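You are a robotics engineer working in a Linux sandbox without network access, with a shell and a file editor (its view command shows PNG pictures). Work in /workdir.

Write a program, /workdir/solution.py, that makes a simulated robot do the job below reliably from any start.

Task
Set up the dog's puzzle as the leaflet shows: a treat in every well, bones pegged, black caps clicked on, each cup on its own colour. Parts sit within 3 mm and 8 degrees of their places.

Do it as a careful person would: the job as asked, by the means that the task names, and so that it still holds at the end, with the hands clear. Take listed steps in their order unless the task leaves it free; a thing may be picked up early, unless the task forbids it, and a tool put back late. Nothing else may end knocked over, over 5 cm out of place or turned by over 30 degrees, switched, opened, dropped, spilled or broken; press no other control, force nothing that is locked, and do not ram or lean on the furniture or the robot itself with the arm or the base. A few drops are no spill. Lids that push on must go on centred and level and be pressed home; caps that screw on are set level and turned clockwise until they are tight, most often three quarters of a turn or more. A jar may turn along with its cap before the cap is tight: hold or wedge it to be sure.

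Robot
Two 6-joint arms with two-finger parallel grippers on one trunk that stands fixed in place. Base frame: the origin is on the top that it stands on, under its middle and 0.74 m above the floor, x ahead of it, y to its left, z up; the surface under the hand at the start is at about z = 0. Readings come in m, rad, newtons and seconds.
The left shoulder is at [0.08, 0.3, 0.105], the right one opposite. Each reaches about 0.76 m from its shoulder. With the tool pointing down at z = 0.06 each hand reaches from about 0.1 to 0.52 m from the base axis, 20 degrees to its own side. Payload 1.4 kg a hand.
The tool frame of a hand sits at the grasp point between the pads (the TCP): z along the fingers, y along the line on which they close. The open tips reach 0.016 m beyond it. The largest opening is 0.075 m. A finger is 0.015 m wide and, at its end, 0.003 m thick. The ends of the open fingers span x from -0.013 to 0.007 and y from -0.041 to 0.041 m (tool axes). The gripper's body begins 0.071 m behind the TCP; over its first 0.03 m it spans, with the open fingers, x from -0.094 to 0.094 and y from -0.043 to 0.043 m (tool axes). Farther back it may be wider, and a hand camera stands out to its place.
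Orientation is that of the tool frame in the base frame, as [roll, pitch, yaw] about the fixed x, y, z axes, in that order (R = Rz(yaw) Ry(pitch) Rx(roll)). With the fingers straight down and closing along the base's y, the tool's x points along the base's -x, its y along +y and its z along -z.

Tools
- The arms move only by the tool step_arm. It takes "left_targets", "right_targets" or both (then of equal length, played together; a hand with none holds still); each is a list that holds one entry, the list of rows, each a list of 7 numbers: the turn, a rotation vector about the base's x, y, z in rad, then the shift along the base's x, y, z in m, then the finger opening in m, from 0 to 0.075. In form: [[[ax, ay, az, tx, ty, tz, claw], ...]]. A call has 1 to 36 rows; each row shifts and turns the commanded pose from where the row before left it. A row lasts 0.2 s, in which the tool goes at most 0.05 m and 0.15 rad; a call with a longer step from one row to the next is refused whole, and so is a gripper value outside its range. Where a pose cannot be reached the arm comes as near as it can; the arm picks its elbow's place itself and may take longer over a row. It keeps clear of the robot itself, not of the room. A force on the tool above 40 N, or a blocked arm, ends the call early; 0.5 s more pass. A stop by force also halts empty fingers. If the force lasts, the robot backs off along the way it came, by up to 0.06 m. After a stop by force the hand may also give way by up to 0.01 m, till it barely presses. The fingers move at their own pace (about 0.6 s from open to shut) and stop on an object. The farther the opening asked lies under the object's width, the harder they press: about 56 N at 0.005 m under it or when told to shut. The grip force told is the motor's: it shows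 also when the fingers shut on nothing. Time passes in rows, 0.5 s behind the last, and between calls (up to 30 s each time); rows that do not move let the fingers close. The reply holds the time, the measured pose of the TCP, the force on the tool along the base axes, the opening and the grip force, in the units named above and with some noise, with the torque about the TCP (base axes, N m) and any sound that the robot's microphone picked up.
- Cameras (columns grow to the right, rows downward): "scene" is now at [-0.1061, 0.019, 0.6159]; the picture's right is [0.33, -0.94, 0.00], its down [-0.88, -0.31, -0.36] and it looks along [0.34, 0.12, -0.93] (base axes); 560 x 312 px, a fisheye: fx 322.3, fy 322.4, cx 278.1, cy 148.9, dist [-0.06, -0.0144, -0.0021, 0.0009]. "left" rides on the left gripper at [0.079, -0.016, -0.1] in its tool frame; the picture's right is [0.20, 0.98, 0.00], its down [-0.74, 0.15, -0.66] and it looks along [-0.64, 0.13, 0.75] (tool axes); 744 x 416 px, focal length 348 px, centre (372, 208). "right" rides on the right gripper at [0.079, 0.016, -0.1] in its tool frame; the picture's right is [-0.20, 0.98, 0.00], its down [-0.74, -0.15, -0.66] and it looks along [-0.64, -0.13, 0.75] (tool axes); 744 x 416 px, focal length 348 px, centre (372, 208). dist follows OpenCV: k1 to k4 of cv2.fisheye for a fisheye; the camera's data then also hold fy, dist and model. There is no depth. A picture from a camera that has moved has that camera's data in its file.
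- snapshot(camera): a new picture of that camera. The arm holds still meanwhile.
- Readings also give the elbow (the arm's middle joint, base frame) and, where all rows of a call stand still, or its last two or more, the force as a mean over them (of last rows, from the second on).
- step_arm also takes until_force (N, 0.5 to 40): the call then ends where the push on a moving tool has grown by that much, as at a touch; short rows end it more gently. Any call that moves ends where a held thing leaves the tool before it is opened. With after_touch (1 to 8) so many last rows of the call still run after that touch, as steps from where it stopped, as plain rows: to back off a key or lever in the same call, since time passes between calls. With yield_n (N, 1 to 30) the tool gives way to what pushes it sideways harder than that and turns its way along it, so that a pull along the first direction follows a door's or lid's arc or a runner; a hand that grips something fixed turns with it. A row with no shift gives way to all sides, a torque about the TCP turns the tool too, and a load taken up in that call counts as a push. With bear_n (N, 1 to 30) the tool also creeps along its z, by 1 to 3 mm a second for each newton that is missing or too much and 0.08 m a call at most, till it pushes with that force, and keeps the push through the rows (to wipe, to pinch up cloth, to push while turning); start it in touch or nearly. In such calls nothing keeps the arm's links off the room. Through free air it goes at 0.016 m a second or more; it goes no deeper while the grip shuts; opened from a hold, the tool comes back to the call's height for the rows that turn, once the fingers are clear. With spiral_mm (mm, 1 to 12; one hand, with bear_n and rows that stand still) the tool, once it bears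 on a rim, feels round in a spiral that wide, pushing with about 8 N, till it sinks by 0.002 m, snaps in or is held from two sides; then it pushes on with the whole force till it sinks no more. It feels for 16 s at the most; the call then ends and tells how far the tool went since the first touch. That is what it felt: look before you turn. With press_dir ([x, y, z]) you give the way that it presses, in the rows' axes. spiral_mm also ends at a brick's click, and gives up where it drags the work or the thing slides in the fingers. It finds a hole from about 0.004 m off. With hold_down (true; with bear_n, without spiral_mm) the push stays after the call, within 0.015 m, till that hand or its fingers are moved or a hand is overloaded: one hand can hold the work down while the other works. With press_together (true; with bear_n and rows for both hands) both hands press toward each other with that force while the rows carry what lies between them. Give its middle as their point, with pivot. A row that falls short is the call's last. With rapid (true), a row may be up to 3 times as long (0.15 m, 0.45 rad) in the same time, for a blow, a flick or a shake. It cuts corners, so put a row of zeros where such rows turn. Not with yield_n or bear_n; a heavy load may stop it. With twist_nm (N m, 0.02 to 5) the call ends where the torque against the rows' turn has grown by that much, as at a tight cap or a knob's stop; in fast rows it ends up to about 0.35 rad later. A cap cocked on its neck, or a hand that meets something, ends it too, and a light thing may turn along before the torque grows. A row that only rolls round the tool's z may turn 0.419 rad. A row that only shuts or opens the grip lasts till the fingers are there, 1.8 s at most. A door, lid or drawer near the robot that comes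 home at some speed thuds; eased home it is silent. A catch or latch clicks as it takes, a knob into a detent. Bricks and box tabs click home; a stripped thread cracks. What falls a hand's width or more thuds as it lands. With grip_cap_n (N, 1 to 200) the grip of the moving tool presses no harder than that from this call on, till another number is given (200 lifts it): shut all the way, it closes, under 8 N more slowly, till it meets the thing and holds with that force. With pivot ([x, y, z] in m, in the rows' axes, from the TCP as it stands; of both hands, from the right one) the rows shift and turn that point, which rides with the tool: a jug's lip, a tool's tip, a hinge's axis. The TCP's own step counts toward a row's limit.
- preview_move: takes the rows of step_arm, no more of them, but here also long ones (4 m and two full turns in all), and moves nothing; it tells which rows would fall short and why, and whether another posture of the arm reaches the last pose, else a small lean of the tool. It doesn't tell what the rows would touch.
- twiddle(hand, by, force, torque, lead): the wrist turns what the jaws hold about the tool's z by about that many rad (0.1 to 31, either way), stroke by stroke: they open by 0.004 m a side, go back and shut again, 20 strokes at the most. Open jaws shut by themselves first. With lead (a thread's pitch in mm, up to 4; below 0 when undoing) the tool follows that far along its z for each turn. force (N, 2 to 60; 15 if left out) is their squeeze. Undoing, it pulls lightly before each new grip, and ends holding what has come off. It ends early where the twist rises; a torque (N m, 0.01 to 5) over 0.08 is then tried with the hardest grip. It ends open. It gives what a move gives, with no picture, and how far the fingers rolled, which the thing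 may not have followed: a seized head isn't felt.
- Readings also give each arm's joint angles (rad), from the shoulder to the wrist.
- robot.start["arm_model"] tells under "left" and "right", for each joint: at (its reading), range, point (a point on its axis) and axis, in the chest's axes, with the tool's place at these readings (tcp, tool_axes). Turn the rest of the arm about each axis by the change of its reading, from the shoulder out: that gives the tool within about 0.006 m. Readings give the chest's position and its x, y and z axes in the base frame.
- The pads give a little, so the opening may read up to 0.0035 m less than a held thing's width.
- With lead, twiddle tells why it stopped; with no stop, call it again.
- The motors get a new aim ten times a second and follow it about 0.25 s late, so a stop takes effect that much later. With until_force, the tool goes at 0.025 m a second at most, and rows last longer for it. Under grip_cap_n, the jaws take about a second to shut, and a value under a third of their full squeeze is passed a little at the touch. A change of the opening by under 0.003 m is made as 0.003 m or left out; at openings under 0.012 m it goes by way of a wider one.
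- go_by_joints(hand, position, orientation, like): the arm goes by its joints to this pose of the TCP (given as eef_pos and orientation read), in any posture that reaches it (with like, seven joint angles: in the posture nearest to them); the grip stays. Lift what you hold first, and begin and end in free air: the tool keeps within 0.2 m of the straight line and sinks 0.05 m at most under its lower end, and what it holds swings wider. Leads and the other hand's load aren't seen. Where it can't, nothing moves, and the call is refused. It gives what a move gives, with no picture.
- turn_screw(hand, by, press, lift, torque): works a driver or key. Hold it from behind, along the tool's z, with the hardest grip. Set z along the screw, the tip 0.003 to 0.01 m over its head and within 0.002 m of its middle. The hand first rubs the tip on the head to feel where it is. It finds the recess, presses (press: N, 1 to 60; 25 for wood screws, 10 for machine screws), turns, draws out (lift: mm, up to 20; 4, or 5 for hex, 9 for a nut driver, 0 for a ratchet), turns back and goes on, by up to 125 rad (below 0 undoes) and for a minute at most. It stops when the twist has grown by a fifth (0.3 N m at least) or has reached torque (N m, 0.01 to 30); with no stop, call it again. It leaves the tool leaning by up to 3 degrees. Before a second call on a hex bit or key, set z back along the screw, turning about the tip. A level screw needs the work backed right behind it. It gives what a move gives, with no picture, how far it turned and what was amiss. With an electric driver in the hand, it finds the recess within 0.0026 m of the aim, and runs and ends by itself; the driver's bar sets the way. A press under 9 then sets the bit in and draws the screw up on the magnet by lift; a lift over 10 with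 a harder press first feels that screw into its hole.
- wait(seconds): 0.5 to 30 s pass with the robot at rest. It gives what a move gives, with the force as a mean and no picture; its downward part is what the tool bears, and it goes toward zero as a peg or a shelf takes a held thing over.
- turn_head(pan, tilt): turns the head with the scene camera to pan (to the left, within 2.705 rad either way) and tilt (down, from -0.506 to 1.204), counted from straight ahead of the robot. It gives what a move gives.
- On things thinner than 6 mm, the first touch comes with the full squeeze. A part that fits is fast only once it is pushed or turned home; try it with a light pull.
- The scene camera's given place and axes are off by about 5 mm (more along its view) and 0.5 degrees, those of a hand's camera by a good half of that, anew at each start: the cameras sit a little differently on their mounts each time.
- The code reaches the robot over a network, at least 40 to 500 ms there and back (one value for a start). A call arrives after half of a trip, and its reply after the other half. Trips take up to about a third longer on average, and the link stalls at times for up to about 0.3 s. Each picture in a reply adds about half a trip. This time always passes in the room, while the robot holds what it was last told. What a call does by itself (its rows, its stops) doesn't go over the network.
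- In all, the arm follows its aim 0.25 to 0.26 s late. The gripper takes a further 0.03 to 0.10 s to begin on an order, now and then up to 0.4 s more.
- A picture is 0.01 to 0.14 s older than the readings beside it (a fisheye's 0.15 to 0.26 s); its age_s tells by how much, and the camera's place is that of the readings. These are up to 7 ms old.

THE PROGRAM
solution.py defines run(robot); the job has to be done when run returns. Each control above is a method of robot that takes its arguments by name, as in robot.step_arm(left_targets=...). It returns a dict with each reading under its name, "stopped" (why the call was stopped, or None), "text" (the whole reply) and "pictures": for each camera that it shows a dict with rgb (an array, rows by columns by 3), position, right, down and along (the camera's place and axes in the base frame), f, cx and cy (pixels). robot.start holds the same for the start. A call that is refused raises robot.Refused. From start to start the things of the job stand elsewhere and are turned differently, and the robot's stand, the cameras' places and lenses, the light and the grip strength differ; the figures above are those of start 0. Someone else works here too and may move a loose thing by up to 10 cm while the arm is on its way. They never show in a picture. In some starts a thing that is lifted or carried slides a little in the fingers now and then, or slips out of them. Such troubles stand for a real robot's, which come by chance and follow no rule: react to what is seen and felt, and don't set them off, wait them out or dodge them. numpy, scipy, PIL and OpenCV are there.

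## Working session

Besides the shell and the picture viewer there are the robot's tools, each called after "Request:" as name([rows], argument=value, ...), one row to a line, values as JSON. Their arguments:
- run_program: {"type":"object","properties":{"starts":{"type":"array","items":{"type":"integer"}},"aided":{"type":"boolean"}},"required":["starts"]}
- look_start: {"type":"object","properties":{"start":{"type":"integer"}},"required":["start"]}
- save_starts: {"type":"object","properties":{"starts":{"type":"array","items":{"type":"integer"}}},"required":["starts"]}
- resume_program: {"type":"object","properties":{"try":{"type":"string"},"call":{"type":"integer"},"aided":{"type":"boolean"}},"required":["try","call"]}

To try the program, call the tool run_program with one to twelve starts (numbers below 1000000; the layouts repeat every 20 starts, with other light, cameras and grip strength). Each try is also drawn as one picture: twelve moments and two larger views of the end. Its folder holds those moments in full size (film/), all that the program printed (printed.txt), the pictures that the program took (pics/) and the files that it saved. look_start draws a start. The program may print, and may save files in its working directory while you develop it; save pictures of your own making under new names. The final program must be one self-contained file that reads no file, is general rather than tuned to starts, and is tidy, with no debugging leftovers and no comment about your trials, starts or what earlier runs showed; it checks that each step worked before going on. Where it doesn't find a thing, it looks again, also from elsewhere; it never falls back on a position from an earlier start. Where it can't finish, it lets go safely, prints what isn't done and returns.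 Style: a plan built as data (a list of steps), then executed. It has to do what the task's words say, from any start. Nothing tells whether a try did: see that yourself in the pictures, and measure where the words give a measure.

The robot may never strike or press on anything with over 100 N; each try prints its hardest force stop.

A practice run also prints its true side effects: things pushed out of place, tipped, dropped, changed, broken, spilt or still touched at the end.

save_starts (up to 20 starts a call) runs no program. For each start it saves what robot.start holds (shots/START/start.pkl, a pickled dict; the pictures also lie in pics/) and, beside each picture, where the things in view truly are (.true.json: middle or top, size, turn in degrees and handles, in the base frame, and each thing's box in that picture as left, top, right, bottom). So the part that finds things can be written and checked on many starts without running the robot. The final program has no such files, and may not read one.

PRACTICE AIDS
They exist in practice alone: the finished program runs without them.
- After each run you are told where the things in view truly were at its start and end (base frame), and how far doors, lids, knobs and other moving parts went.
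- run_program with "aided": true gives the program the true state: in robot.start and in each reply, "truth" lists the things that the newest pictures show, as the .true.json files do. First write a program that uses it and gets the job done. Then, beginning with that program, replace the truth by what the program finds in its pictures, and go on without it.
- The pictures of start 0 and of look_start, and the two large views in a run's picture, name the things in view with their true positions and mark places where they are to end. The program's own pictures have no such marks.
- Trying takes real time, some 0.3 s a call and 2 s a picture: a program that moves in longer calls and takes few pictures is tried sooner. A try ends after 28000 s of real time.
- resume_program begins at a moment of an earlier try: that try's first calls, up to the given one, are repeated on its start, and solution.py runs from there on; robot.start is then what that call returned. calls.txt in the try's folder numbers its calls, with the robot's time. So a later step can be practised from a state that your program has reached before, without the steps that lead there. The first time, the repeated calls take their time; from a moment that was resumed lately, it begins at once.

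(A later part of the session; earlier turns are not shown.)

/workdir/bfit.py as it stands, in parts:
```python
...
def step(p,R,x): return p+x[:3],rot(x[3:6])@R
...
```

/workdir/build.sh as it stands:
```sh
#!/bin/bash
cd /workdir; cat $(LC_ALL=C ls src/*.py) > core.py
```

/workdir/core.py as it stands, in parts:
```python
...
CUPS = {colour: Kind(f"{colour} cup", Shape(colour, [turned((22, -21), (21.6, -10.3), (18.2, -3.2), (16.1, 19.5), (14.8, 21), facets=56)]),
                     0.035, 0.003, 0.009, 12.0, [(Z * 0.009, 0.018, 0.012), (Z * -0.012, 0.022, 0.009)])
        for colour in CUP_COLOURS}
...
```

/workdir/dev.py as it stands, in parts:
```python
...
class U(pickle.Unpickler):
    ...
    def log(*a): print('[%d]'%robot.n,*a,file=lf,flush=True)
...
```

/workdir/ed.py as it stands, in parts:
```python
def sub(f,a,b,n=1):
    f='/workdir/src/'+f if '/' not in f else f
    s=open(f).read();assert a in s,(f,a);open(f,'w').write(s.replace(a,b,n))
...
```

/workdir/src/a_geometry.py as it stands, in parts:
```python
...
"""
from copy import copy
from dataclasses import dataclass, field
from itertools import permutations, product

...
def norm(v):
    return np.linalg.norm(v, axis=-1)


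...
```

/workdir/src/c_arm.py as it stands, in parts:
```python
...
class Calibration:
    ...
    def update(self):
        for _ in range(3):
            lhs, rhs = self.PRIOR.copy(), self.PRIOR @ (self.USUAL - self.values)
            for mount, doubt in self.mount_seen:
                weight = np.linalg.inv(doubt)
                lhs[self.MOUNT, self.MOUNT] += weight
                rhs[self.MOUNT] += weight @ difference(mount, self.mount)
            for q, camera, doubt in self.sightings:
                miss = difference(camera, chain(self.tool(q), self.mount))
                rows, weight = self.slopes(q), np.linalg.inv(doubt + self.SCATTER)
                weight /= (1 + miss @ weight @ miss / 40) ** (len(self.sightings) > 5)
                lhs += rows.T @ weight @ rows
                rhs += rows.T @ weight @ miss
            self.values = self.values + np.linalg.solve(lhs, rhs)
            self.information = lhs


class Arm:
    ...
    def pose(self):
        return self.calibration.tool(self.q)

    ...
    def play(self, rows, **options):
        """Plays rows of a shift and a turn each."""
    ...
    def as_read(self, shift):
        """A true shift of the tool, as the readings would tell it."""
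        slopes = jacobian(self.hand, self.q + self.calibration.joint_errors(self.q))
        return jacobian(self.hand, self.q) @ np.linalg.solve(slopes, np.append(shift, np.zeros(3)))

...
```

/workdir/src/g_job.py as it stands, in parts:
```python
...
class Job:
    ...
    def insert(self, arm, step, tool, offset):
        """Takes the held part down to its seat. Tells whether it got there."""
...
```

```bash
cd /workdir; sed -n 260,600p src/g_job.py
```

```text
    def stopovers(self, part, axes_options):
        room = self.room(part)
        spots = [spot for spot in self.free_spots(part.kind, part) if min(norm(spot - arm_base(hand)) for hand in SIDE) < 0.45]
        spots = spots[::1 + len(spots) * len(axes_options) // 400]
        return [(Station(part.kind, resting(part.kind, spot, axes), room), norm(spot - part.pose[0]) + 0.2 * (spot[2] == 0))
                for spot in spots for axes in axes_options]

    def choose_move(self, part, step):
        """The move that seats the part, or else one that leaves it better placed."""
        kind, sources = part.kind, self.stations(part)
        goal = self.goal(step, part)
        best = cheapest(best_move(self.arms, source, goal) for source in sources)
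        log('  direct %.2f' % best.cost)  #D
        if best.cost > 3.0 and kind is not PEG:
            relay = best_relay(self.arms, sources, self.stopovers(part, attitudes(kind, False)), goal)
            log('  relay %.2f' % relay.cost)  #D
            relay.cost += 0.5
            best = cheapest([best, relay])
        if best.cost > 5.5 and kind.round:
            sides = self.stopovers(part, [lying(kind, yaw) for yaw in np.arange(8) * np.pi / 4])
            onward = goal if kind is PEG else min(
                (stop for stop, _ in self.stopovers(part, [np.eye(3)])),
                key=lambda stop: min(least_strains(arm, stop, goal).min() for arm in self.arms))
            relay = best_relay(self.arms, sources, sides, onward)
            log('  relay lying %.2f' % relay.cost)  #D
            relay.cost += 2.0
            best = cheapest([best, relay])
        return best if np.isfinite(best.cost) else None

    def choose_part(self, step):
        """The handiest of the likeliest loose parts of the step's kind. Looks again, and from elsewhere, if there is none."""
        def likely():
            return [part for part in self.loose if part.kind is step.kind and part.score > self.SURE]

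        if not likely():
            self.survey(thorough=True)
        if not likely():
            self.search(step.kind)
        if not likely():
            raise Trouble(f"no {step.kind.name} is to be seen")
        goal, least = self.goal(step), min(0.6, max(part.score for part in likely()))
        return min((part for part in likely() if part.score >= least),
                   key=lambda part: min(least_strains(arm, source, goal).min() for arm in self.arms for source in self.stations(part)))

    # Handling parts

    def inspect(self, arm, part):
        """Updates a part from a close look."""
        view = arm.look()
        found = measure(view, part, 0.006 + 1.5 * part.doubt, self.table, self.board)
        keep('inspect', view, [found], self)  #D
        log('  seen', found.kind.name, '%.2f' % found.score, found.pose[0] * 1000, 'tilt %d' % np.degrees(found.tilt), 'moved', (found.pose[0] - part.pose[0]) * 1000)  #D
        if found.score < self.SURE:
            self.refuted.append(part)
            self.loose.remove(part)
            raise Trouble(f"the {part.kind.name} is not where it was seen")
        part.pose, part.score, part.doubt = found.pose, 1.0, 0.002

    def take(self, part, step):
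        """Looks at a part from above its grasp, and lifts it. Gives the move that it was taken for."""
        move = self.choose_move(part, step)
        for _ in range(4):
            arm = move.arm if move else self.nearest_arm(part.pose[0])
            self.use(arm)
            arm.opening = move.width + FINGER_PLAY + 2 * part.doubt if move else FULL_GAP
            self.travel(arm, backed_off(move.take, RISE) if move else self.viewpoint(arm, part.pose[0]))
            self.inspect(arm, part)
            move = self.choose_move(part, step)
            if move is None:
                self.refuted.append(part)
                raise Trouble(f"no arm can move the {part.kind.name}")
            miss = difference(backed_off(move.take, RISE), arm.pose)
            if move.arm is arm and norm(miss[:3]) < 0.02 and norm(miss[3:]) < 0.35:
                break
        else:
            raise Trouble(f"the looks at the {part.kind.name} don't agree")
        log('  take', arm.hand, 'grasp', move.grasp, 'cost %.2f' % move.cost, 'q', arm.q)  #D
        arm.opening = move.width + FINGER_PLAY
        arm.slide(backed_off(move.take, 0.025))
        arm.settle(move.take, within=0.0015)
        self.move = move
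        self.grip(arm, part, move.width)
        arm.rise(RISE)
        return move

    def grip(self, arm, part, width):
        pose = chain(inverse(arm.pose), part.pose)
        arm.set_fingers(0.0, rows=5, grip_cap_n=part.kind.squeeze)
        log('  grip gap %.1f' % (arm.gap * 1000), 'in hand', pose[0] * 1000, arm.reply[arm.hand + '_finger_force'])  #D
        if not width - 0.005 < arm.gap < width + 0.003:
            raise Trouble(f"the fingers missed the {part.kind.name}")
        arm.held = Part(part.kind, (pose[0] * [1, 0, 1], pose[1]))
        self.loose.remove(part)

    def release(self, arm, rise=RISE, width=0.0):
        arm.held = None
        arm.set_fingers(max(arm.gap, width) + FINGER_PLAY)
        arm.rise(rise)

    def look_at_held(self, arm):
        """Measures how the part sits in the fingers. Gives the view, with the part masked."""
        view = arm.look()
        found = measure_held(view, arm.calibration.mount, arm.held)
        keep('held', view, [Part(found.kind, chain(arm.pose, found.pose))], self)  #D
        d = difference(found.pose, arm.held.pose); log('  held %.2f' % found.score, d[:3] * 1000, np.degrees(d[3:]))  #D
        if found.score > 0.3:
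            arm.held = found
        view.hide(carry(chain(arm.pose, arm.held.pose), arm.held.kind.shape.corners), margin=3)
        return view

    def tool_for(self, arm, pose):
        """The tool pose that gives the held part a pose; a round part keeps its spin."""
        axes = arm.pose[1] @ arm.held.pose[1]
        axes = swing(axes[:, 2], pose[1][:, 2]) @ axes if arm.held.kind.round else pose[1]
        return chain((pose[0], axes), inverse(arm.held.pose))

    def set_down(self, move):
        arm, kind = move.arm, move.arm.held.kind
        self.travel(arm, shifted(move.leave, Z * RISE))
        self.look_at_held(arm)
        tool = self.tool_for(arm, move.goal.pose)
        arm.slide(shifted(tool, Z * 0.015))
        arm.settle(tool, within=0.0015)
        self.release(arm)
        part = Part(kind, move.goal.pose, 1.0, 0.005)
        self.loose.append(part)
        return part

    def board_in(self, view):
        """The board as a hand camera's view shows it."""
        fit = fit_board(self.without_parts(view), self.outline, self.board, spread(0.003, 0.003, 0.0015, 0.006, 0.006, 0.015), 16)
        d = difference(fit.pose, self.board); log('  board %.2f %d' % (fit.score, fit.count), d[:3] * 1000, np.degrees(d[3:]))  #D
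        keep('board', view, [(self.outline, fit.pose)], self)  #D
        if fit.score < 0.3:
            raise Trouble("the board is not where it was seen")
        return fit.pose

    def seated_in(self, view, step, board):
        """The fit of a part that should be on its seat."""
        shape, seat, view = step.kind.shape, self.seat(step, board), self.without_parts(view, step)

        def outline(eye):
            samples = shape(eye)
            return samples[samples[:, 2] > shape.low[2] + step.sunk - 1e-4]

        if step.kind.round:
            shifts, scores = search_shifts(view, outline, seat, 24)
            start = view.on_plane(view.project(seat[0]) + shifts[scores.argmax()], seat[0][2]), seat[1]
        else:
            start = max(((seat[0], about_z(yaw) @ seat[1]) for yaw in np.arange(-0.36, 0.37, 0.03)),
                        key=lambda pose: search_shifts(view, outline, pose, 2)[1].max())
        fit = fit_outline([view], outline, start, spread(0.002, 0.002, 0.001, 0.01, 0.01, 0.1), (8, 5, 3, 2, 2))
        d = difference(fit.pose, seat); log('  seated', step.name, '%.2f %d' % (fit.score, fit.count), d[:3] * 1000, np.degrees(d[3:]))  #D
        keep('after', view, [Part(step.kind, fit.pose)], self)  #D
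        return fit

    def line_up(self, arm, step):
        """Brings the held part just over its seat. Gives the tool's pose there, and the seat's offset from a turned bone."""
        for look in range(3 if step.push else 1):
            view = self.look_at_held(arm)
            board = self.board_in(view)
            seat = wanted = self.seat(step, board)
            if step.bone:
                bone = self.seated_in(view, step.bone, board)
                if bone.score < 0.25:
                    raise Trouble(f"{step.bone.name} is not in its place")
                seat = carry(bone.pose, step.seat - step.bone.seat), board[1]
                wanted = bone.pose[0] + board[1] @ (step.seat - step.bone.seat), board[1]
            tool, tip = self.tool_for(arm, seat), carry(arm.held.pose, -Z * step.kind.half)
            miss = norm((carry(tool, tip) - carry(arm.pose, tip))[:2])
            log('  miss %.1f' % (miss * 1000))  #D
            if look and miss < 0.001:
                break
            arm.settle(shifted(tool, Z * (step.entry + 0.003)), tip, within=0.0007 if step.push else 0.0012)
        return tool, (wanted[0] - seat[0]) * [1, 1, 0]

    def insert(self, arm, step, tool, offset):
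        """Takes the held part down to its seat. Tells whether it got there."""
        def short():
            return (arm.pose[0] - tool[0])[2] - step.fall

        def bear(force, *more, **options):
            log('   short', difference(arm.pose, tool)[:3] * 1000)  #D
            arm.bear(force, min(int(max(short(), 0.008) / 0.002) + 3, 36), *more, **options)
            log('   then ', difference(arm.pose, tool)[:3] * 1000)  #D

        if not step.push:
            arm.slide(shifted(tool, Z * step.fall), pace=0.003)
            return short() < 0.003
        arm.heard = ""
        bear(min(step.push, 4.0))
        if short() > max(step.entry - 0.004, 0.0045):
            if step.kind in CUPS.values():
                return False
            bear(8.0, spiral_mm=4)
            if short() > step.entry - 0.005:
                return False
        if short() > 0.004 and norm(offset) > 0.001:
            bear(3.0, offset + 0.003 * unit(offset))
        if step.kind is CAP:
            for force in (step.push, 30.0, 30.0):
                if "snap" not in arm.heard:
                    bear(force)
            bear(1.0)
            step.snapped = "snap" in arm.heard or short() < -0.001
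            return step.snapped
        if short() > 0.0035:
            bear(step.push + 3.0)
        return short() < 0.0035 and norm((arm.pose[0] - tool[0] - offset)[:2]) < 0.006

    def check(self, arm, step):
        """Whether the hand's camera shows the step's part on its seat."""
        view = arm.look()
        masked = view.seen_from(view.pose)
        if step.kind is not TREAT:
            masked.hide(carry(self.seat(step), step.kind.shape.corners), margin=3)
        board = self.board_in(masked)
        if step.kind is TREAT:
            keep('after', view, [Part(TREAT, self.seat(step, board))], self)  #D
            return well_is_filled(view, self.seat(step, board), board[0][2] + step.seat[2] + step.entry - TREAT.half)
        fit = self.seated_in(view, step, board)
        miss = difference(fit.pose, self.seat(step, board))
        return fit.score > 0.25 and norm(miss[:2]) < 0.004 and abs(miss[2]) < 0.0035 and (step.kind.round or abs(miss[5]) < 0.25)

    def put(self, move, step):
        arm = move.arm
        self.travel(arm, shifted(move.leave, Z * move.goal.rise))
        for _ in range(4):
            tool, offset = self.line_up(arm, step)
            if self.insert(arm, step, tool, offset):
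                break
            arm.rise(tool[0][2] + step.entry + self.HOVER - arm.pose[0][2])
        else:
            raise Trouble(f"the {step.kind.name} doesn't go in")
        self.release(arm, 0.02)
        step.done = self.check(arm, step)
        arm.rise(0.02)
        if not step.done:
            raise Trouble(f"the {step.kind.name} is not on its seat")

    # Going through the plan

    def carry_out(self, step):
        keep('step', step, None, self)  #D
        if self.move and self.move.goal.step is step and step.kind is not CAP or step.snapped:
            self.travel(self.move.arm, self.viewpoint(self.move.arm, self.seat(step)[0]))
            step.done = self.check(self.move.arm, step)
            if step.done:
                return
        part = self.choose_part(step)
        for _ in range(4):
            move = self.take(part, step)
            if move.goal.step:
                return self.put(move, step)
            part = self.set_down(move)
        raise Trouble(f"the {step.kind.name} doesn't come to lie handily")

    def let_go(self):
        """Frees the hands; a part that is still held goes back where it was taken."""
        for arm in self.arms:
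            if arm.opening == 0 and (arm.held is None or arm.gap < self.move.width - 0.006):
                self.release(arm, 0.03, self.move.width)
            if arm.adrift:
                arm.rise(0.03)
            if arm.held:
                self.set_down(Move(0.0, arm, self.move.grasp, self.move.source, self.move.source))

    def attempt(self, step=None):
        """Carries out a step, or just gets its bearings; looks and tries again where that goes wrong."""
        for _ in range(self.ATTEMPTS):
            try:
                if self.stale:
                    self.let_go()
                    self.survey(thorough=self.table is None)
                if step:
                    self.carry_out(step)
                return True
            except (Trouble, self.robot.Refused) as trouble:
                print(f"{step.name if step else 'survey'}: {trouble}")
                self.stale = True
                self.troubles = getattr(self, 'troubles', 0) + 1  #D
                if self.troubles > MOST_TROUBLES: return False  #D
        return False

    def run(self):
        if self.attempt():
            all(self.attempt(step) for step in self.plan if not step.done)
        left = [step.name for step in self.plan if not step.done]
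        if left or not self.plan:
            print("Not done:", ", ".join(left) or "everything")
        try:
            self.let_go()
            for arm in self.arms:
                self.park(arm)
        except (Trouble, self.robot.Refused) as trouble:
            print(f"The arms are not parked: {trouble}")


def run(robot):
    Job(robot).run()
```

```bash
cd /workdir; cat t.py; echo ------; cat t2.py; echo ------; cat nb.py; echo -----; cat ed.py; echo; cat harness.py; free -m; nproc
```

```text
from dev import *
from surv import views_of
from harness import load,unpack
core.log=print
class R: pass
run=sys.argv[1];r=R();r.start=load(run)[0][2];job=Job(r);V,T=views_of(run);V=iter(V)
job.head_view=lambda b:next(V)
t=time.time();job.survey(True);print('survey',time.time()-t)

for a in job.arms: a.q=tucked(a,2.35,.3,.21);print(len(list(job.viewpoints(a,job.board[0],np.arange(.22,.6,.04)))))
for s in job.plan:
    t=time.time();p=job.choose_part(s);m=job.choose_move(p,s);t1=time.time();a=m.arm
    q=a.joints(shifted(m.take,Z*RISE));n1=len(route(a,q,job.room(),hand_points(.05)));a.q=q
    q=a.joints(shifted(m.leave,Z*m.goal.rise));n2=len(route(a,q,job.room(p),hand_points(.03)));a.q=q
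    print(s.name,p.pose[0]*1000,a.hand,m.grasp,'%.2f'%m.cost,m.goal.pose[0]*1000,n1,n2,'t %.1f %.1f'%(t1-t,time.time()-t1))
    job.loose.remove(p);s.done=True
------
from dev import *
from surv import views_of
from harness import load,unpack
class R: pass
run=sys.argv[1];r=R();r.start=load(run)[0][2];job=Job(r);V,T=views_of(run);V=iter(V)
job.head_view=lambda b:next(V)
job.survey(True)
for a in job.arms: a.q=tucked(a,2.35,.3,.21)
for s in job.plan:
    p=job.choose_part(s);m=job.choose_move(p,s)
    if m is None:
        print(s.name,p.pose[0]*1000,p.score,[(o.kind.name,o.pose[0]*1000,round(o.score,2)) for o in job.loose if o is not p and o.score>.22 and norm(o.pose[0]-p.pose[0])<.06],'clutter',min(norm(np.array(job.table.columns)[:,:2]-p.pose[0][:2])))
        src=job.stations(p)[0];print([min(src.hold(a,g)[0] for g in range(len(src.grasps.costs))) for a in job.arms],[src.strains(a).min() for a in job.arms])
    job.loose.remove(p);s.done=True
------
"""near-base feasibility map"""
from dev import *
import core
job=state('016_start2',9)
for a in job.arms: a.q=tucked(a,2.35,.3,.21)
job.loose=[];job.table.columns=[]
def feas(kind,x,y,axes=np.eye(3)):
    g=job.table.heights(np.array([x,y,0]),job.board)[0];p=Part(kind,resting(kind,np.array([x,y,g]),axes),1,.002)
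    out=[]
    for a in job.arms:
        c=np.inf
        for s in job.stations(p):
            for g in np.argsort(s.strains(a).min(1)+s.grasps.costs):
                if s.strains(a)[g].min()+s.grasps.costs[g]>=c: break
                c=min(c,s.hold(a,g)[0]+s.grasps.costs[g])
        out.append(c)
    return out
if __name__=='__main__':
  ys=np.arange(-.04,-.52,-.02)
  print('   ',' '.join('%4d'%(y*1000) for y in ys))
  for x in np.arange(.2,0,-.02):
    print('%3d'%(x*1000+.5),' '.join('   #' if TRUNK.distances(np.array([[x,y,.01]]),floor=-1)[0]<.01 else '   .' if min(c)>50 else '%3.1f%s'%(min(max(min(c),0),9.9),'lr'[np.argmin(c)]) for y in ys for c in [feas(CAP,x,y)]))
-----
def sub(f,a,b,n=1):
    f='/workdir/src/'+f if '/' not in f else f
    s=open(f).read();assert a in s,(f,a);open(f,'w').write(s.replace(a,b,n))
def between(f,a,b,new):
    f='/workdir/src/'+f if '/' not in f else f
    s=open(f).read();i=s.index(a);j=s.index(b,i+1) if b else len(s);open(f,'w').write(s[:i]+new+s[j:])

"""Development only: logs every call and reply."""
import time,pickle,zlib,numpy as np,cv2,traceback,sys
def pack(r):
    r=dict(r);r['pictures']={c:{**p,'rgb':cv2.imencode('.png',p['rgb'],[cv2.IMWRITE_PNG_COMPRESSION,1])[1]} for c,p in r.get('pictures',{}).items()};return r
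def unpack(r):
    r=dict(r);r['pictures']={c:{**p,'rgb':cv2.imdecode(p['rgb'],1)} for c,p in r.get('pictures',{}).items()};return r
class Spy:
    def __init__(s,robot):
        s.r=robot;s.start=robot.start;s.Refused=robot.Refused;s.f=open('log.pkl','wb');s.n=0;s.note('start',{},pack(robot.start));s.truth=robot.start.get('truth');s.all=list(s.truth or [])
    def note(s,*a): pickle.dump(a,s.f);s.f.flush()
    def __getattr__(s,name):
        def call(**k):
            t=time.time();r=getattr(s.r,name)(**k);s.n+=1;s.note(name,k,pack({**r,"wall":(t,time.time())}))
            if r.get('truth'): s.truth=r['truth'];s.all+=s.truth
            return r
        return call
def load(run):
    f=open(f'/workdir/runs/{run}/log.pkl','rb');out=[]
    while True:
        try: out.append(pickle.load(f))
        except EOFError: return out
               total        used        free      shared  buff/cache   available
Mem:            3984         325        3296          13         585        3659
Swap:              0           0           0
2
```

```bash
cd /workdir; python3 - <<'E'
from ed import *
sub('c_arm.py','''        for _ in range(3):
            left = goal - self.pose[0][2]
            if left > 0.006:
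                rows = int(left / 0.008) + 2
                self.play([self.as_read(Z * (left + 0.006)) / rows] * rows)
''','''        with suppress(Trouble):
            for _ in range(3):
                left = goal - self.pose[0][2]
                if left > 0.006:
                    rows = int(left / 0.008) + 2
                    self.play([self.as_read(Z * (left + 0.006)) / rows] * rows)
''')
sub('a_geometry.py','from copy import copy\nfrom dataclasses import dataclass, field\n','from contextlib import suppress\nfrom copy import copy\nfrom dataclasses import dataclass\n')
sub('g_job.py','''        return fit.score > 0.25 and norm(miss[:2]) < 0.004 and abs(miss[2]) < 0.0035 and (step.kind.round or abs(miss[5]) < 0.25)
''','''        least, play = (0.4, 0.0027) if step.kind in CUPS.values() else (0.25, 0.004)
        return fit.score > least and norm(miss[:2]) < play and abs(miss[2]) < 0.0035 and (step.kind.round or abs(miss[5]) < 0.25)
''')
E
./build.sh; cat > solution.py <<'E'
import sys;sys.path.insert(0,'/workdir')
import dev
def run(robot): dev.run(robot,LIMIT=4200)
E
python3 -c "import core"; grep -n "field(" src/*; df -h /workdir | tail -1; du -sh runs
```

```text
/dev/vda        252G  2.7G   79G   4% /
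1.2G	runs
```

Request:
run_program(starts=[1,3,4,5,8,10,14,17], aided=true)

```text
start 1: the program ran to its end; ended at 2017 s after 523 calls; force stops 0; side effects: none; picture: runs/017_start1/film.png
truly, at the start (base frame, m): marrow treat middle [0.272, 0.202, 0.018], turned 80.0 degrees; marrow treat middle [0.246, 0.373, 0.012], turned -16.0 degrees; marrow treat middle [0.125, 0.119, 0.009], turned 20.0 degrees; marrow treat middle [0.246, 0.25, 0.018], turned 0.0 degrees; marrow treat middle [0.52, 0.268, 0.011], turned -90.0 degrees; marrow treat middle [0.427, 0.313, 0.018], turned -116.0 degrees; marrow treat middle [0.354, 0.351, 0.018], turned 59.0 degrees; marrow treat middle [0.293, 0.144, 0.018], turned -90.0 degrees; green puzzle cup middle [0.46, 0.075, 0.03], turned -13.0 degrees; red puzzle cup middle [0.49, 0.198, 0.03], turned 5.0 degrees; yellow puzzle cup middle [0.425, 0.162, 0.03], turned 13.0 degrees; purple puzzle cup middle [0.368, 0.276, 0.03], turned 162.0 degrees; bone paddle middle [0.497, -0.361, 0.021], turned -170.0 degrees; lock peg middle [0.448, -0.151, 0.028], turned -158.0 degrees; bone paddle middle [0.37, -0.28, 0.021], turned -90.0 degrees; lock peg middle [0.44, -0.253, 0.028], turned -167.0 degrees
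truly, at the end (base frame, m): marrow treat middle [0.52, 0.268, 0.011], turned -90.0 degrees; green puzzle cup middle [0.46, 0.075, 0.03], turned -13.0 degrees; red puzzle cup middle [0.49, 0.198, 0.03], turned 5.0 degrees; yellow puzzle cup middle [0.425, 0.162, 0.03], turned 12.0 degrees; purple puzzle cup middle [0.368, 0.276, 0.03], turned 161.0 degrees; bone paddle middle [0.497, -0.361, 0.021], turned -170.0 degrees; lock peg middle [0.448, -0.151, 0.028], turned -158.0 degrees; bone paddle middle [0.37, -0.28, 0.021], turned -90.0 degrees; lock peg middle [0.44, -0.253, 0.028], turned -167.0 degrees; black post cap middle [0.186, -0.21, 0.018], turned 71.0 degrees; black post cap middle [0.138, -0.29, 0.009], turned 153.0 degrees; address label middle [0.185, 0.73, 0.075], turned -90.0 degrees
treat 4: the treat is not on its seat
treat 6: the treat is not where it was seen
treat 7: the treat is not where it was seen
treat 8: the treat is not where it was seen
treat 8: the treat is not where it was seen
  return _methods._mean(a, axis=axis, dtype=dtype,
  ret = ret.dtype.type(ret / rcount)
treat 8: no treat is to be seen
treat 8: no arm can move the treat
treat 8: the treat is not where it was seen
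treat 8: no treat is to be seen
Not done: treat 8, bone 1, bone 2, cap 1, cap 2, peg 1, peg 2, purple cup, yellow cup, red cup, green cup
calls 523 cpu 306 MB 191

start 3: the program ran to its end; ended at 823 s after 302 calls; force stops 1, the hardest at 42 N; side effects: none; picture: runs/017_start3/film.png
truly, at the start (base frame, m): marrow treat middle [0.263, 0.205, 0.018], turned 177.0 degrees; marrow treat middle [0.264, 0.243, 0.018], turned -3.0 degrees; marrow treat middle [0.199, 0.188, 0.018], turned -173.0 degrees; marrow treat middle [0.129, 0.159, 0.009], turned -48.0 degrees; marrow treat middle [0.446, 0.322, 0.018], turned 179.0 degrees; marrow treat middle [0.289, 0.288, 0.018], turned 170.0 degrees; marrow treat middle [0.313, 0.33, 0.018], turned -144.0 degrees; marrow treat middle [0.293, 0.144, 0.018], turned -90.0 degrees; green puzzle cup middle [0.486, -0.122, 0.03], turned -6.0 degrees; red puzzle cup middle [0.45, 0.245, 0.03], turned -54.0 degrees; yellow puzzle cup middle [0.474, 0.072, 0.03], turned 120.0 degrees; purple puzzle cup middle [0.372, 0.195, 0.03], turned 131.0 degrees; bone paddle middle [0.408, -0.247, 0.021], turned 155.0 degrees; lock peg middle [0.422, -0.111, 0.028], turned -136.0 degrees; bone paddle middle [0.343, -0.384, 0.021], turned -48.0 degrees; lock peg middle [0.305, -0.29, 0.028], turned -90.0 degrees
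truly, at the end (base frame, m): marrow treat middle [0.256, -0.066, 0.027], turned 82.0 degrees; green puzzle cup middle [0.486, -0.122, 0.03], turned -6.0 degrees; red puzzle cup middle [0.45, 0.245, 0.03], turned -54.0 degrees; yellow puzzle cup middle [0.466, -0.003, 0.03], turned 119.0 degrees; purple puzzle cup middle [0.372, 0.195, 0.03], turned 131.0 degrees; bone paddle middle [0.348, 0.038, 0.051], turned -90.0 degrees; lock peg middle [0.422, -0.111, 0.028], turned -136.0 degrees; bone paddle middle [0.348, -0.099, 0.051], turned -90.0 degrees; lock peg middle [0.305, -0.29, 0.028], turned -90.0 degrees; black post cap middle [0.358, 0.037, 0.073], turned -20.0 degrees; black post cap middle [0.165, -0.263, 0.012], turned -74.0 degrees
cap 2: a pose is out of the right arm's reach
cap 2: the left arm stopped: stopped in row 6 (left hand): the force on the tool passed its limit at 42 N (the readings are from after the stop); the commanded pose is now the measured one
cap 2: a pose is out of the right arm's reach
cap 2: a pose is out of the right arm's reach
cap 2: a pose is out of the right arm's reach
cap 2: a pose is out of the right arm's reach
cap 2: a pose is out of the right arm's reach
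cap 2: a pose is out of the right arm's reach
cap 2: a pose is out of the right arm's reach
Not done: cap 2, peg 1, peg 2, purple cup, yellow cup, red cup, green cup
calls 302 cpu 80 MB 187

start 4: the program ran to its end; ended at 1450 s after 619 calls; force stops 0; side effects: none; picture: runs/017_start4/film.png
truly, at the start (base frame, m): marrow treat middle [0.162, 0.194, 0.009], turned -17.0 degrees; marrow treat middle [0.23, 0.32, 0.018], turned 101.0 degrees; marrow treat middle [0.25, 0.261, 0.018], turned 64.0 degrees; marrow treat middle [0.324, 0.385, 0.018], turned -73.0 degrees; marrow treat middle [0.4, 0.283, 0.018], turned -178.0 degrees; marrow treat middle [0.298, 0.255, 0.018], turned -90.0 degrees; marrow treat middle [0.345, 0.283, 0.018], turned 130.0 degrees; green puzzle cup middle [0.464, 0.073, 0.03], turned 139.0 degrees; red puzzle cup middle [0.425, 0.397, 0.03], turned 151.0 degrees; yellow puzzle cup middle [0.344, 0.218, 0.03], turned 88.0 degrees; purple puzzle cup middle [0.519, 0.305, 0.026], turned 116.0 degrees; bone paddle middle [0.455, -0.23, 0.021], turned -90.0 degrees; lock peg middle [0.493, -0.058, 0.028], turned -71.0 degrees; bone paddle middle [0.37, -0.23, 0.021], turned -90.0 degrees; lock peg middle [0.297, -0.311, 0.028], turned -90.0 degrees; black post cap middle [0.149, -0.187, 0.009], turned 157.0 degrees
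truly, at the end (base frame, m): green puzzle cup middle [0.254, 0.123, 0.06], turned 91.0 degrees; red puzzle cup middle [0.255, 0.053, 0.06], turned 67.0 degrees; yellow puzzle cup middle [0.255, -0.014, 0.06], turned 42.0 degrees; purple puzzle cup middle [0.255, -0.083, 0.06], turned 101.0 degrees; bone paddle middle [0.348, 0.088, 0.051], turned -87.0 degrees; lock peg middle [0.326, -0.048, 0.046], turned -80.0 degrees; bone paddle middle [0.348, -0.048, 0.051], turned -89.0 degrees; lock peg middle [0.326, 0.088, 0.046], turned -77.0 degrees; black post cap middle [0.358, -0.048, 0.073], turned -125.0 degrees; black post cap middle [0.358, 0.088, 0.073], turned 16.0 degrees
treat 1: the treat is not where it was seen
treat 1: the treat is not on its seat
peg 2: the left arm stopped: out of reach
purple cup: the board is not where it was seen
red cup: the red cup doesn't go in
calls 619 cpu 87 MB 190

start 5: the program ran to its end; ended at 1104 s after 332 calls; force stops 0; side effects: none; picture: runs/017_start5/film.png
truly, at the start (base frame, m): marrow treat middle [0.273, 0.221, 0.018], turned -72.0 degrees; marrow treat middle [0.231, 0.372, 0.013], turned -10.0 degrees; marrow treat middle [0.124, 0.15, 0.009], turned -71.0 degrees; marrow treat middle [0.275, 0.275, 0.018], turned 162.0 degrees; marrow treat middle [0.412, 0.289, 0.018], turned -46.0 degrees; marrow treat middle [0.402, 0.372, 0.013], turned -74.0 degrees; marrow treat middle [0.521, 0.211, 0.011], turned -88.0 degrees; marrow treat middle [0.445, 0.354, 0.018], turned 103.0 degrees; green puzzle cup middle [0.376, 0.189, 0.03], turned 157.0 degrees; red puzzle cup middle [0.35, 0.28, 0.03], turned 102.0 degrees; yellow puzzle cup middle [0.456, 0.105, 0.03], turned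 147.0 degrees; purple puzzle cup middle [0.512, 0.273, 0.027], turned -85.0 degrees; bone paddle middle [0.483, -0.348, 0.021], turned 72.0 degrees; lock peg middle [0.455, 0.01, 0.028], turned -150.0 degrees; bone paddle middle [0.37, -0.28, 0.021], turned -90.0 degrees; lock peg middle [0.388, -0.365, 0.028], turned -79.0 degrees
truly, at the end (base frame, m): marrow treat middle [0.231, 0.372, 0.013], turned -10.0 degrees; marrow treat middle [0.36, 0.074, 0.027], turned 90.0 degrees; marrow treat middle [0.256, -0.064, 0.027], turned -151.0 degrees; marrow treat middle [0.521, 0.211, 0.011], turned -88.0 degrees; green puzzle cup middle [0.376, 0.189, 0.03], turned 157.0 degrees; red puzzle cup middle [0.35, 0.28, 0.03], turned 102.0 degrees; yellow puzzle cup middle [0.456, 0.105, 0.03], turned 147.0 degrees; purple puzzle cup middle [0.512, 0.273, 0.027], turned -85.0 degrees; bone paddle middle [0.483, -0.348, 0.021], turned 72.0 degrees; lock peg middle [0.455, 0.01, 0.028], turned -150.0 degrees; bone paddle middle [0.37, -0.28, 0.021], turned -90.0 degrees; lock peg middle [0.388, -0.365, 0.028], turned -79.0 degrees; black post cap middle [0.129, -0.173, 0.009], turned 76.0 degrees; black post cap middle [0.17, -0.266, 0.014], turned 113.0 degrees
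treat 5: the treat is not where it was seen
treat 5: no arm can move the treat
  return _methods._mean(a, axis=axis, dtype=dtype,
  ret = ret.dtype.type(ret / rcount)
treat 6: the treat is not where it was seen
treat 6: the treat is not where it was seen
treat 6: the treat is not on its seat
treat 7: the treat is not where it was seen
treat 7: no arm can move the treat
treat 7: the treat is not where it was seen
treat 7: the treat is not where it was seen
Not done: treat 7, treat 8, bone 1, bone 2, cap 1, cap 2, peg 1, peg 2, purple cup, yellow cup, red cup, green cup
calls 332 cpu 155 MB 189

start 8: the program ran to its end; ended at 995 s after 436 calls; force stops 0; side effects: none; picture: runs/017_start8/film.png
truly, at the start (base frame, m): marrow treat middle [0.08, 0.142, 0.009], turned -82.0 degrees; marrow treat middle [0.276, 0.352, 0.018], turned -167.0 degrees; marrow treat middle [0.097, 0.101, 0.009], turned -172.0 degrees; marrow treat middle [0.231, 0.273, 0.018], turned 168.0 degrees; marrow treat middle [0.365, 0.32, 0.018], turned -26.0 degrees; marrow treat middle [0.298, 0.31, 0.018], turned 160.0 degrees; marrow treat middle [0.485, 0.312, 0.018], turned -114.0 degrees; marrow treat middle [0.293, 0.144, 0.018], turned -90.0 degrees; green puzzle cup middle [0.465, 0.158, 0.03], turned 116.0 degrees; red puzzle cup middle [0.358, 0.232, 0.03], turned 163.0 degrees; yellow puzzle cup middle [0.447, 0.04, 0.03], turned -88.0 degrees; purple puzzle cup middle [0.421, 0.356, 0.03], turned 156.0 degrees; bone paddle middle [0.484, -0.342, 0.021], turned 104.0 degrees; lock peg middle [0.449, -0.105, 0.028], turned 54.0 degrees; bone paddle middle [0.37, -0.28, 0.021], turned -90.0 degrees; lock peg middle [0.305, -0.29, 0.028], turned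 -90.0 degrees
truly, at the end (base frame, m): green puzzle cup middle [0.255, 0.071, 0.06], turned 73.0 degrees; red puzzle cup middle [0.254, 0.003, 0.06], turned 114.0 degrees; yellow puzzle cup middle [0.254, -0.064, 0.06], turned -115.0 degrees; purple puzzle cup middle [0.255, -0.132, 0.06], turned 86.0 degrees; bone paddle middle [0.347, 0.038, 0.051], turned -90.0 degrees; lock peg middle [0.326, 0.038, 0.046], turned 31.0 degrees; bone paddle middle [0.348, -0.098, 0.051], turned -90.0 degrees; lock peg middle [0.327, -0.098, 0.046], turned -94.0 degrees; black post cap middle [0.358, 0.038, 0.073], turned -69.0 degrees; black post cap middle [0.358, -0.098, 0.073], turned 29.0 degrees
treat 4: the treat is not on its seat
treat 8: the treat is not where it was seen
calls 436 cpu 55 MB 182

start 10: the program ran to its end; ended at 467 s after 179 calls; force stops 0; side effects: puzzle treat1 is still touched; picture: runs/017_start10/film.png
truly, at the start (base frame, m): marrow treat middle [0.169, -0.024, 0.013], turned -7.0 degrees; marrow treat middle [0.159, -0.089, 0.011], turned 94.0 degrees; marrow treat middle [0.259, 0.158, 0.018], turned 21.0 degrees; marrow treat middle [0.262, 0.036, 0.018], turned 174.0 degrees; marrow treat middle [0.302, 0.158, 0.018], turned -127.0 degrees; marrow treat middle [0.387, 0.114, 0.018], turned -104.0 degrees; marrow treat middle [0.298, 0.005, 0.018], turned -90.0 degrees; marrow treat middle [0.293, -0.056, 0.018], turned -90.0 degrees; green puzzle cup middle [0.45, -0.069, 0.03], turned -91.0 degrees; red puzzle cup middle [0.324, 0.058, 0.03], turned 89.0 degrees; yellow puzzle cup middle [0.353, -0.042, 0.03], turned 111.0 degrees; purple puzzle cup middle [0.419, 0.045, 0.03], turned -40.0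 degrees; bone paddle middle [0.455, -0.48, 0.021], turned -90.0 degrees; lock peg middle [0.437, -0.35, 0.028], turned -43.0 degrees; bone paddle middle [0.37, -0.48, 0.021], turned -90.0 degrees; black post cap middle [0.093, -0.461, 0.009], turned -156.0 degrees
truly, at the end (base frame, m): marrow treat middle [0.359, -0.26, 0.027], turned 90.0 degrees; marrow treat middle [0.158, -0.089, 0.049], turned 94.0 degrees; marrow treat middle [0.36, -0.198, 0.027], turned -153.0 degrees; marrow treat middle [0.255, -0.197, 0.027], turned -145.0 degrees; marrow treat middle [0.358, -0.126, 0.027], turned -67.0 degrees; green puzzle cup middle [0.45, -0.069, 0.03], turned -91.0 degrees; red puzzle cup middle [0.324, 0.058, 0.03], turned 89.0 degrees; yellow puzzle cup middle [0.353, -0.042, 0.03], turned 111.0 degrees; purple puzzle cup middle [0.419, 0.045, 0.03], turned -40.0 degrees; bone paddle middle [0.455, -0.48, 0.021], turned -90.0 degrees; lock peg middle [0.437, -0.35, 0.028], turned -43.0 degrees; bone paddle middle [0.37, -0.48, 0.021], turned -90.0 degrees; lock peg middle [0.352, -0.584, 0.028], turned 57.0 degrees; black post cap middle [0.253, -0.419, 0.018], turned -22.0 degrees; black post cap middle [0.093, -0.461, 0.009], turned -156.0 degrees; dog puzzle base middle [0.306, -0.23, 0.042], turned -90.0 degrees
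treat 8: a pose is out of the right arm's reach
treat 8: a pose is out of the right arm's reach
treat 8: a pose is out of the right arm's reach
treat 8: a pose is out of the right arm's reach
treat 8: a pose is out of the right arm's reach
treat 8: a pose is out of the right arm's reach
treat 8: a pose is out of the right arm's reach
treat 8: a pose is out of the right arm's reach
treat 8: a pose is out of the right arm's reach
Not done: treat 8, bone 1, bone 2, cap 1, cap 2, peg 1, peg 2, purple cup, yellow cup, red cup, green cup
The arms are not parked: a pose is out of the right arm's reach
calls 179 cpu 25 MB 182

start 14: the program ran to its end; ended at 383 s after 141 calls; force stops 0; side effects: none; picture: runs/017_start14/film.png
truly, at the start (base frame, m): marrow treat middle [0.114, 0.222, 0.011], turned 97.0 degrees; marrow treat middle [0.217, 0.193, 0.018], turned 155.0 degrees; marrow treat middle [0.132, 0.162, 0.018], turned -12.0 degrees; marrow treat middle [0.433, 0.398, 0.018], turned -143.0 degrees; marrow treat middle [0.383, 0.277, 0.018], turned 24.0 degrees; marrow treat middle [0.269, 0.275, 0.018], turned -52.0 degrees; green puzzle cup middle [0.409, 0.161, 0.03], turned -64.0 degrees; red puzzle cup middle [0.325, 0.31, 0.03], turned -90.0 degrees; yellow puzzle cup middle [0.428, -0.056, 0.03], turned 12.0 degrees; purple puzzle cup middle [0.305, 0.375, 0.03], turned 161.0 degrees; bone paddle middle [0.424, -0.215, 0.021], turned -81.0 degrees; lock peg middle [0.427, 0.039, 0.028], turned 71.0 degrees; bone paddle middle [0.293, -0.332, 0.021], turned 61.0 degrees; lock peg middle [0.356, -0.23, 0.028], turned 172.0 degrees; black post cap middle [0.056, -0.156, 0.009], turned -141.0 degrees; black post cap middle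 [0.191, -0.339, 0.018], turned 89.0 degrees
truly, at the end (base frame, m): marrow treat middle [0.114, 0.222, 0.011], turned 97.0 degrees; marrow treat middle [0.206, -0.081, 0.027], turned 23.0 degrees; marrow treat middle [0.306, -0.084, 0.027], turned -13.0 degrees; marrow treat middle [0.433, 0.398, 0.018], turned -143.0 degrees; marrow treat middle [0.308, -0.012, 0.027], turned -62.0 degrees; marrow treat middle [0.309, 0.123, 0.027], turned -170.0 degrees; marrow treat middle [0.238, 0.431, 0.011], turned 5.0 degrees; green puzzle cup middle [0.409, 0.161, 0.03], turned -64.0 degrees; red puzzle cup middle [0.325, 0.31, 0.03], turned -90.0 degrees; yellow puzzle cup middle [0.428, -0.056, 0.03], turned 12.0 degrees; purple puzzle cup middle [0.305, 0.375, 0.03], turned 161.0 degrees; bone paddle middle [0.424, -0.215, 0.021], turned -81.0 degrees; lock peg middle [0.427, 0.039, 0.028], turned 71.0 degrees; bone paddle middle [0.293, -0.332, 0.021], turned 61.0 degrees; lock peg middle [0.356, -0.23, 0.028], turned 172.0 degrees; black post cap middle [0.056, -0.156, 0.009], turned -141.0 degrees
treat 6: a pose is out of the left arm's reach
treat 6: a pose is out of the left arm's reach
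treat 6: a pose is out of the left arm's reach
treat 6: a pose is out of the left arm's reach
treat 6: a pose is out of the left arm's reach
treat 6: a pose is out of the left arm's reach
treat 6: a pose is out of the left arm's reach
treat 6: a pose is out of the left arm's reach
treat 6: a pose is out of the left arm's reach
Not done: treat 6, treat 7, treat 8, bone 1, bone 2, cap 1, cap 2, peg 1, peg 2, purple cup, yellow cup, red cup, green cup
calls 141 cpu 50 MB 181

start 17: the program ran to its end; ended at 638 s after 214 calls; force stops 0; side effects: none; picture: runs/017_start17/film.png
truly, at the start (base frame, m): marrow treat middle [0.189, 0.201, 0.018], turned -94.0 degrees; marrow treat middle [0.182, 0.262, 0.018], turned -138.0 degrees; marrow treat middle [0.088, 0.162, 0.009], turned -51.0 degrees; marrow treat middle [0.318, 0.323, 0.018], turned -72.0 degrees; marrow treat middle [0.231, 0.29, 0.018], turned 90.0 degrees; marrow treat middle [0.329, 0.389, 0.018], turned -95.0 degrees; marrow treat middle [0.305, 0.276, 0.018], turned 34.0 degrees; green puzzle cup middle [0.435, 0.146, 0.03], turned 54.0 degrees; yellow puzzle cup middle [0.325, 0.22, 0.03], turned -90.0 degrees; purple puzzle cup middle [0.41, 0.408, 0.03], turned -105.0 degrees; bone paddle middle [0.405, -0.23, 0.021], turned -90.0 degrees; lock peg middle [0.405, 0.077, 0.028], turned 54.0 degrees; bone paddle middle [0.304, -0.23, 0.021], turned -99.0 degrees; lock peg middle [0.333, -0.34, 0.028], turned -88.0 degrees; black post cap middle [0.134, -0.163, 0.018], turned 83.0 degrees; black post cap middle [0.199, -0.323, 0.018], turned -105.0 degrees
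truly, at the end (base frame, m): marrow treat middle [0.189, 0.201, 0.018], turned -94.0 degrees; marrow treat middle [0.308, 0.052, 0.027], turned 26.0 degrees; marrow treat middle [0.307, 0.124, 0.027], turned -147.0 degrees; marrow treat middle [0.088, 0.162, 0.009], turned -51.0 degrees; marrow treat middle [0.318, 0.323, 0.018], turned -72.0 degrees; marrow treat middle [0.309, -0.083, 0.027], turned 58.0 degrees; marrow treat middle [0.329, 0.389, 0.018], turned -94.0 degrees; marrow treat middle [0.309, -0.013, 0.027], turned 40.0 degrees; green puzzle cup middle [0.435, 0.146, 0.03], turned 54.0 degrees; red puzzle cup middle [0.259, 0.432, 0.025], turned 23.0 degrees; yellow puzzle cup middle [0.325, 0.22, 0.03], turned -90.0 degrees; purple puzzle cup middle [0.41, 0.408, 0.03], turned -104.0 degrees; bone paddle middle [0.405, -0.23, 0.021], turned -90.0 degrees; lock peg middle [0.405, 0.077, 0.028], turned 54.0 degrees; bone paddle middle [0.304, -0.23, 0.021], turned -99.0 degrees; lock peg middle [0.333, -0.34, 0.028], turned -88.0 degrees
treat 1: the fingers missed the treat
treat 1: the treat is not where it was seen
treat 2: the right arm stopped: out of reach
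treat 4: the right arm stopped: out of reach
treat 4: the right arm stopped: out of reach
treat 4: the right arm stopped: out of reach
treat 5: the right arm stopped: out of reach
treat 5: the right arm stopped: out of reach
treat 5: the right arm stopped: out of reach
Not done: treat 5, treat 6, treat 7, treat 8, bone 1, bone 2, cap 1, cap 2, peg 1, peg 2, purple cup, yellow cup, red cup, green cup
calls 214 cpu 57 MB 183
```

```bash
cd /workdir; cat > lg.sh <<'E'
#!/bin/bash
# lg.sh RUN [from [to]]
awk -v a=${2:-0} -v b=${3:-99999} '{n=$1;gsub(/[\[\]]/,"",n); if(n+0>=a && n+0<=b) print}' runs/$1/log.txt | grep -v "${X:-settle\|options\|calib\|direct\|  held\|  board\|resync\|  well}" | cut -c1-${W:-170}
E
chmod +x lg.sh; ./lg.sh 017_start10 150 | head -30; echo; ./lg.sh 017_start14 110 | head -24; cat kv.py
```

```text
[153]     truth-found [ 0.  -1.5 -0.7] tilt 90
[153]   seen treat 0.56 [159.  -87.5  11.7] tilt 90 moved [12.7  2.1  2.7]
[155]     truth-found [ 0.4 -2.2 -1.3] tilt 90
[155]   seen treat 0.69 [158.6 -86.8  12.3] tilt 89 moved [-0.4  0.7  0.6]
[155]   take right grasp 9 cost 0.87 q [ 1.5 -0.2  2.3  1.   2.3  1.4]
[158]   grip gap 20.0 in hand [-5.5  0.5 14.6] 6.8
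[161]     truth-found [-0.3 -0.8  0.3] tilt 2
[161]   miss 2.8
[161] !! treat 8: a pose is out of the right arm's reach
[163]     truth-found [-0.9 -1.4 -1.7] tilt 90
[163] !! treat 8: a pose is out of the right arm's reach
[165]     truth-found [-0.8 -2.2 -1.6] tilt 90
[165] !! treat 8: a pose is out of the right arm's reach
[167]     truth-found [-1.6 -2.5 -1.8] tilt 90
[167] !! treat 8: a pose is out of the right arm's reach
[169]     truth-found [-1.9 -1.2 -1.1] tilt 90
[169] !! treat 8: a pose is out of the right arm's reach
[171]     truth-found [-1.9 -1.3 -1.1] tilt 90
[171] !! treat 8: a pose is out of the right arm's reach
[173]     truth-found [-1.9 -1.4 -1.2] tilt 90
[173] !! treat 8: a pose is out of the right arm's reach
[175]     truth-found [-1.8 -1.5 -1.2] tilt 90
[175] !! treat 8: a pose is out of the right arm's reach
[177]     truth-found [-1.8 -1.5 -1.6] tilt 90
[177] !! treat 8: a pose is out of the right arm's reach
[177] !! Not done: treat 8, bone 1, bone 2, cap 1, cap 2, peg 1, peg 2, purple cup, yellow cup, red cup, green cup
[179]     truth-found [-2.3 -2.1 -1.5] tilt 90
[179] !! The arms are not parked: a pose is out of the right arm's reach
[179] end cpu 25

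[111]   grip gap 20.1 in hand [-0.2  0.6 14.6] 8.6
[114]     truth-found [-5.1  6.6 -0. ] tilt 1
[114]   miss 2.5
[122]     truth-found [-2.6  7.1 -0.9] tilt 0
[123] == treat 6 cpu 18
[123]   relay inf
[123]   relay lying inf
[123] !! treat 6: a pose is out of the left arm's reach
[127] == treat 6 cpu 23
[127]   relay inf
[127]   relay lying inf
[127] !! treat 6: a pose is out of the left arm's reach
[129] == treat 6 cpu 27
[129]   relay inf
[129]   relay lying inf
[129] !! treat 6: a pose is out of the left arm's reach
[131] == treat 6 cpu 30
[131]   relay inf
[131]   relay lying inf
[131] !! treat 6: a pose is out of the left arm's reach
[133] == treat 6 cpu 34
[133]   relay inf
[133]   relay lying inf
[133] !! treat 6: a pose is out of the left arm's reach
"""kv.py run tags [from to] : sheet of kept views"""
from dev import *
from dims import sheet
def tile(k,size=260,full=False):
    tag,n,v,things,truth,board=k;v=unpacked(v)
    items=[(t.kind.shape,t.pose) if isinstance(t,Part) else t for t in things]
    if full or tag in('board','survey'):
        s=-1 if v.fisheye is None else 1.33;h,w=v.hidden.shape;M=np.array([[s,0,w-1 if s<0 else 0],[0,s,h-1 if s<0 else 0.]]);dim=(744,416)
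    else:
        ctr=v.project(items[0][1][0]);r=max(np.abs(v.project(carry(items[0][1],things[0].kind.shape.corners))-ctr).max()+14,55);s=size/2/r
        M=np.array([[-s,0,size/2+s*ctr[0]],[0,-s,size/2+s*ctr[1]]]);dim=(size,size)
    im=cv2.warpAffine(np.uint8(v.rgb[...,::-1]),M,dim,flags=cv2.INTER_CUBIC)
    if tag=='survey':
        for t in things:
            if t.score>.22: q=np.int32(M@[*v.project(t.pose[0]),1]);cv2.putText(im,t.kind.name[:2]+'%d'%(t.score*100),(int(q[0])+4,int(q[1])-5),0,.36,(0,255,255),1);cv2.circle(im,tuple(map(int,q)),1,(255,0,255),-1)
    elif DOTS:
      for shape,pose in items:
        for q in cast(v,shape,pose)[1]: cv2.circle(im,tuple(map(int,(M@[*q,1])*16)),10,(255,255,0),-1,cv2.LINE_AA,4)
    cv2.putText(im,f'{n} {tag}',(3,13),0,.45,(0,255,255),1)
    return im
DOTS=not os.environ.get('ND')
if __name__=='__main__':
    a=sys.argv;lo,hi=(int(a[3]),int(a[4])) if len(a)>4 else (0,1e9);full=bool(os.environ.get('FULL'))
    K=[k for r in a[1].split(',') for k in kept(r) if k[0] in a[2].split(',') and lo<=k[1]<=hi]
    if os.environ.get('KIND'): K=[k for k in K if isinstance(k[3][0],Part) and os.environ['KIND'] in k[3][0].kind.name]
    big=full or any(k[0] in('board','survey') for k in K)
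    sheet([tile(k,full=big) for k in K[:6 if big else 24]],2 if big else 6)
```

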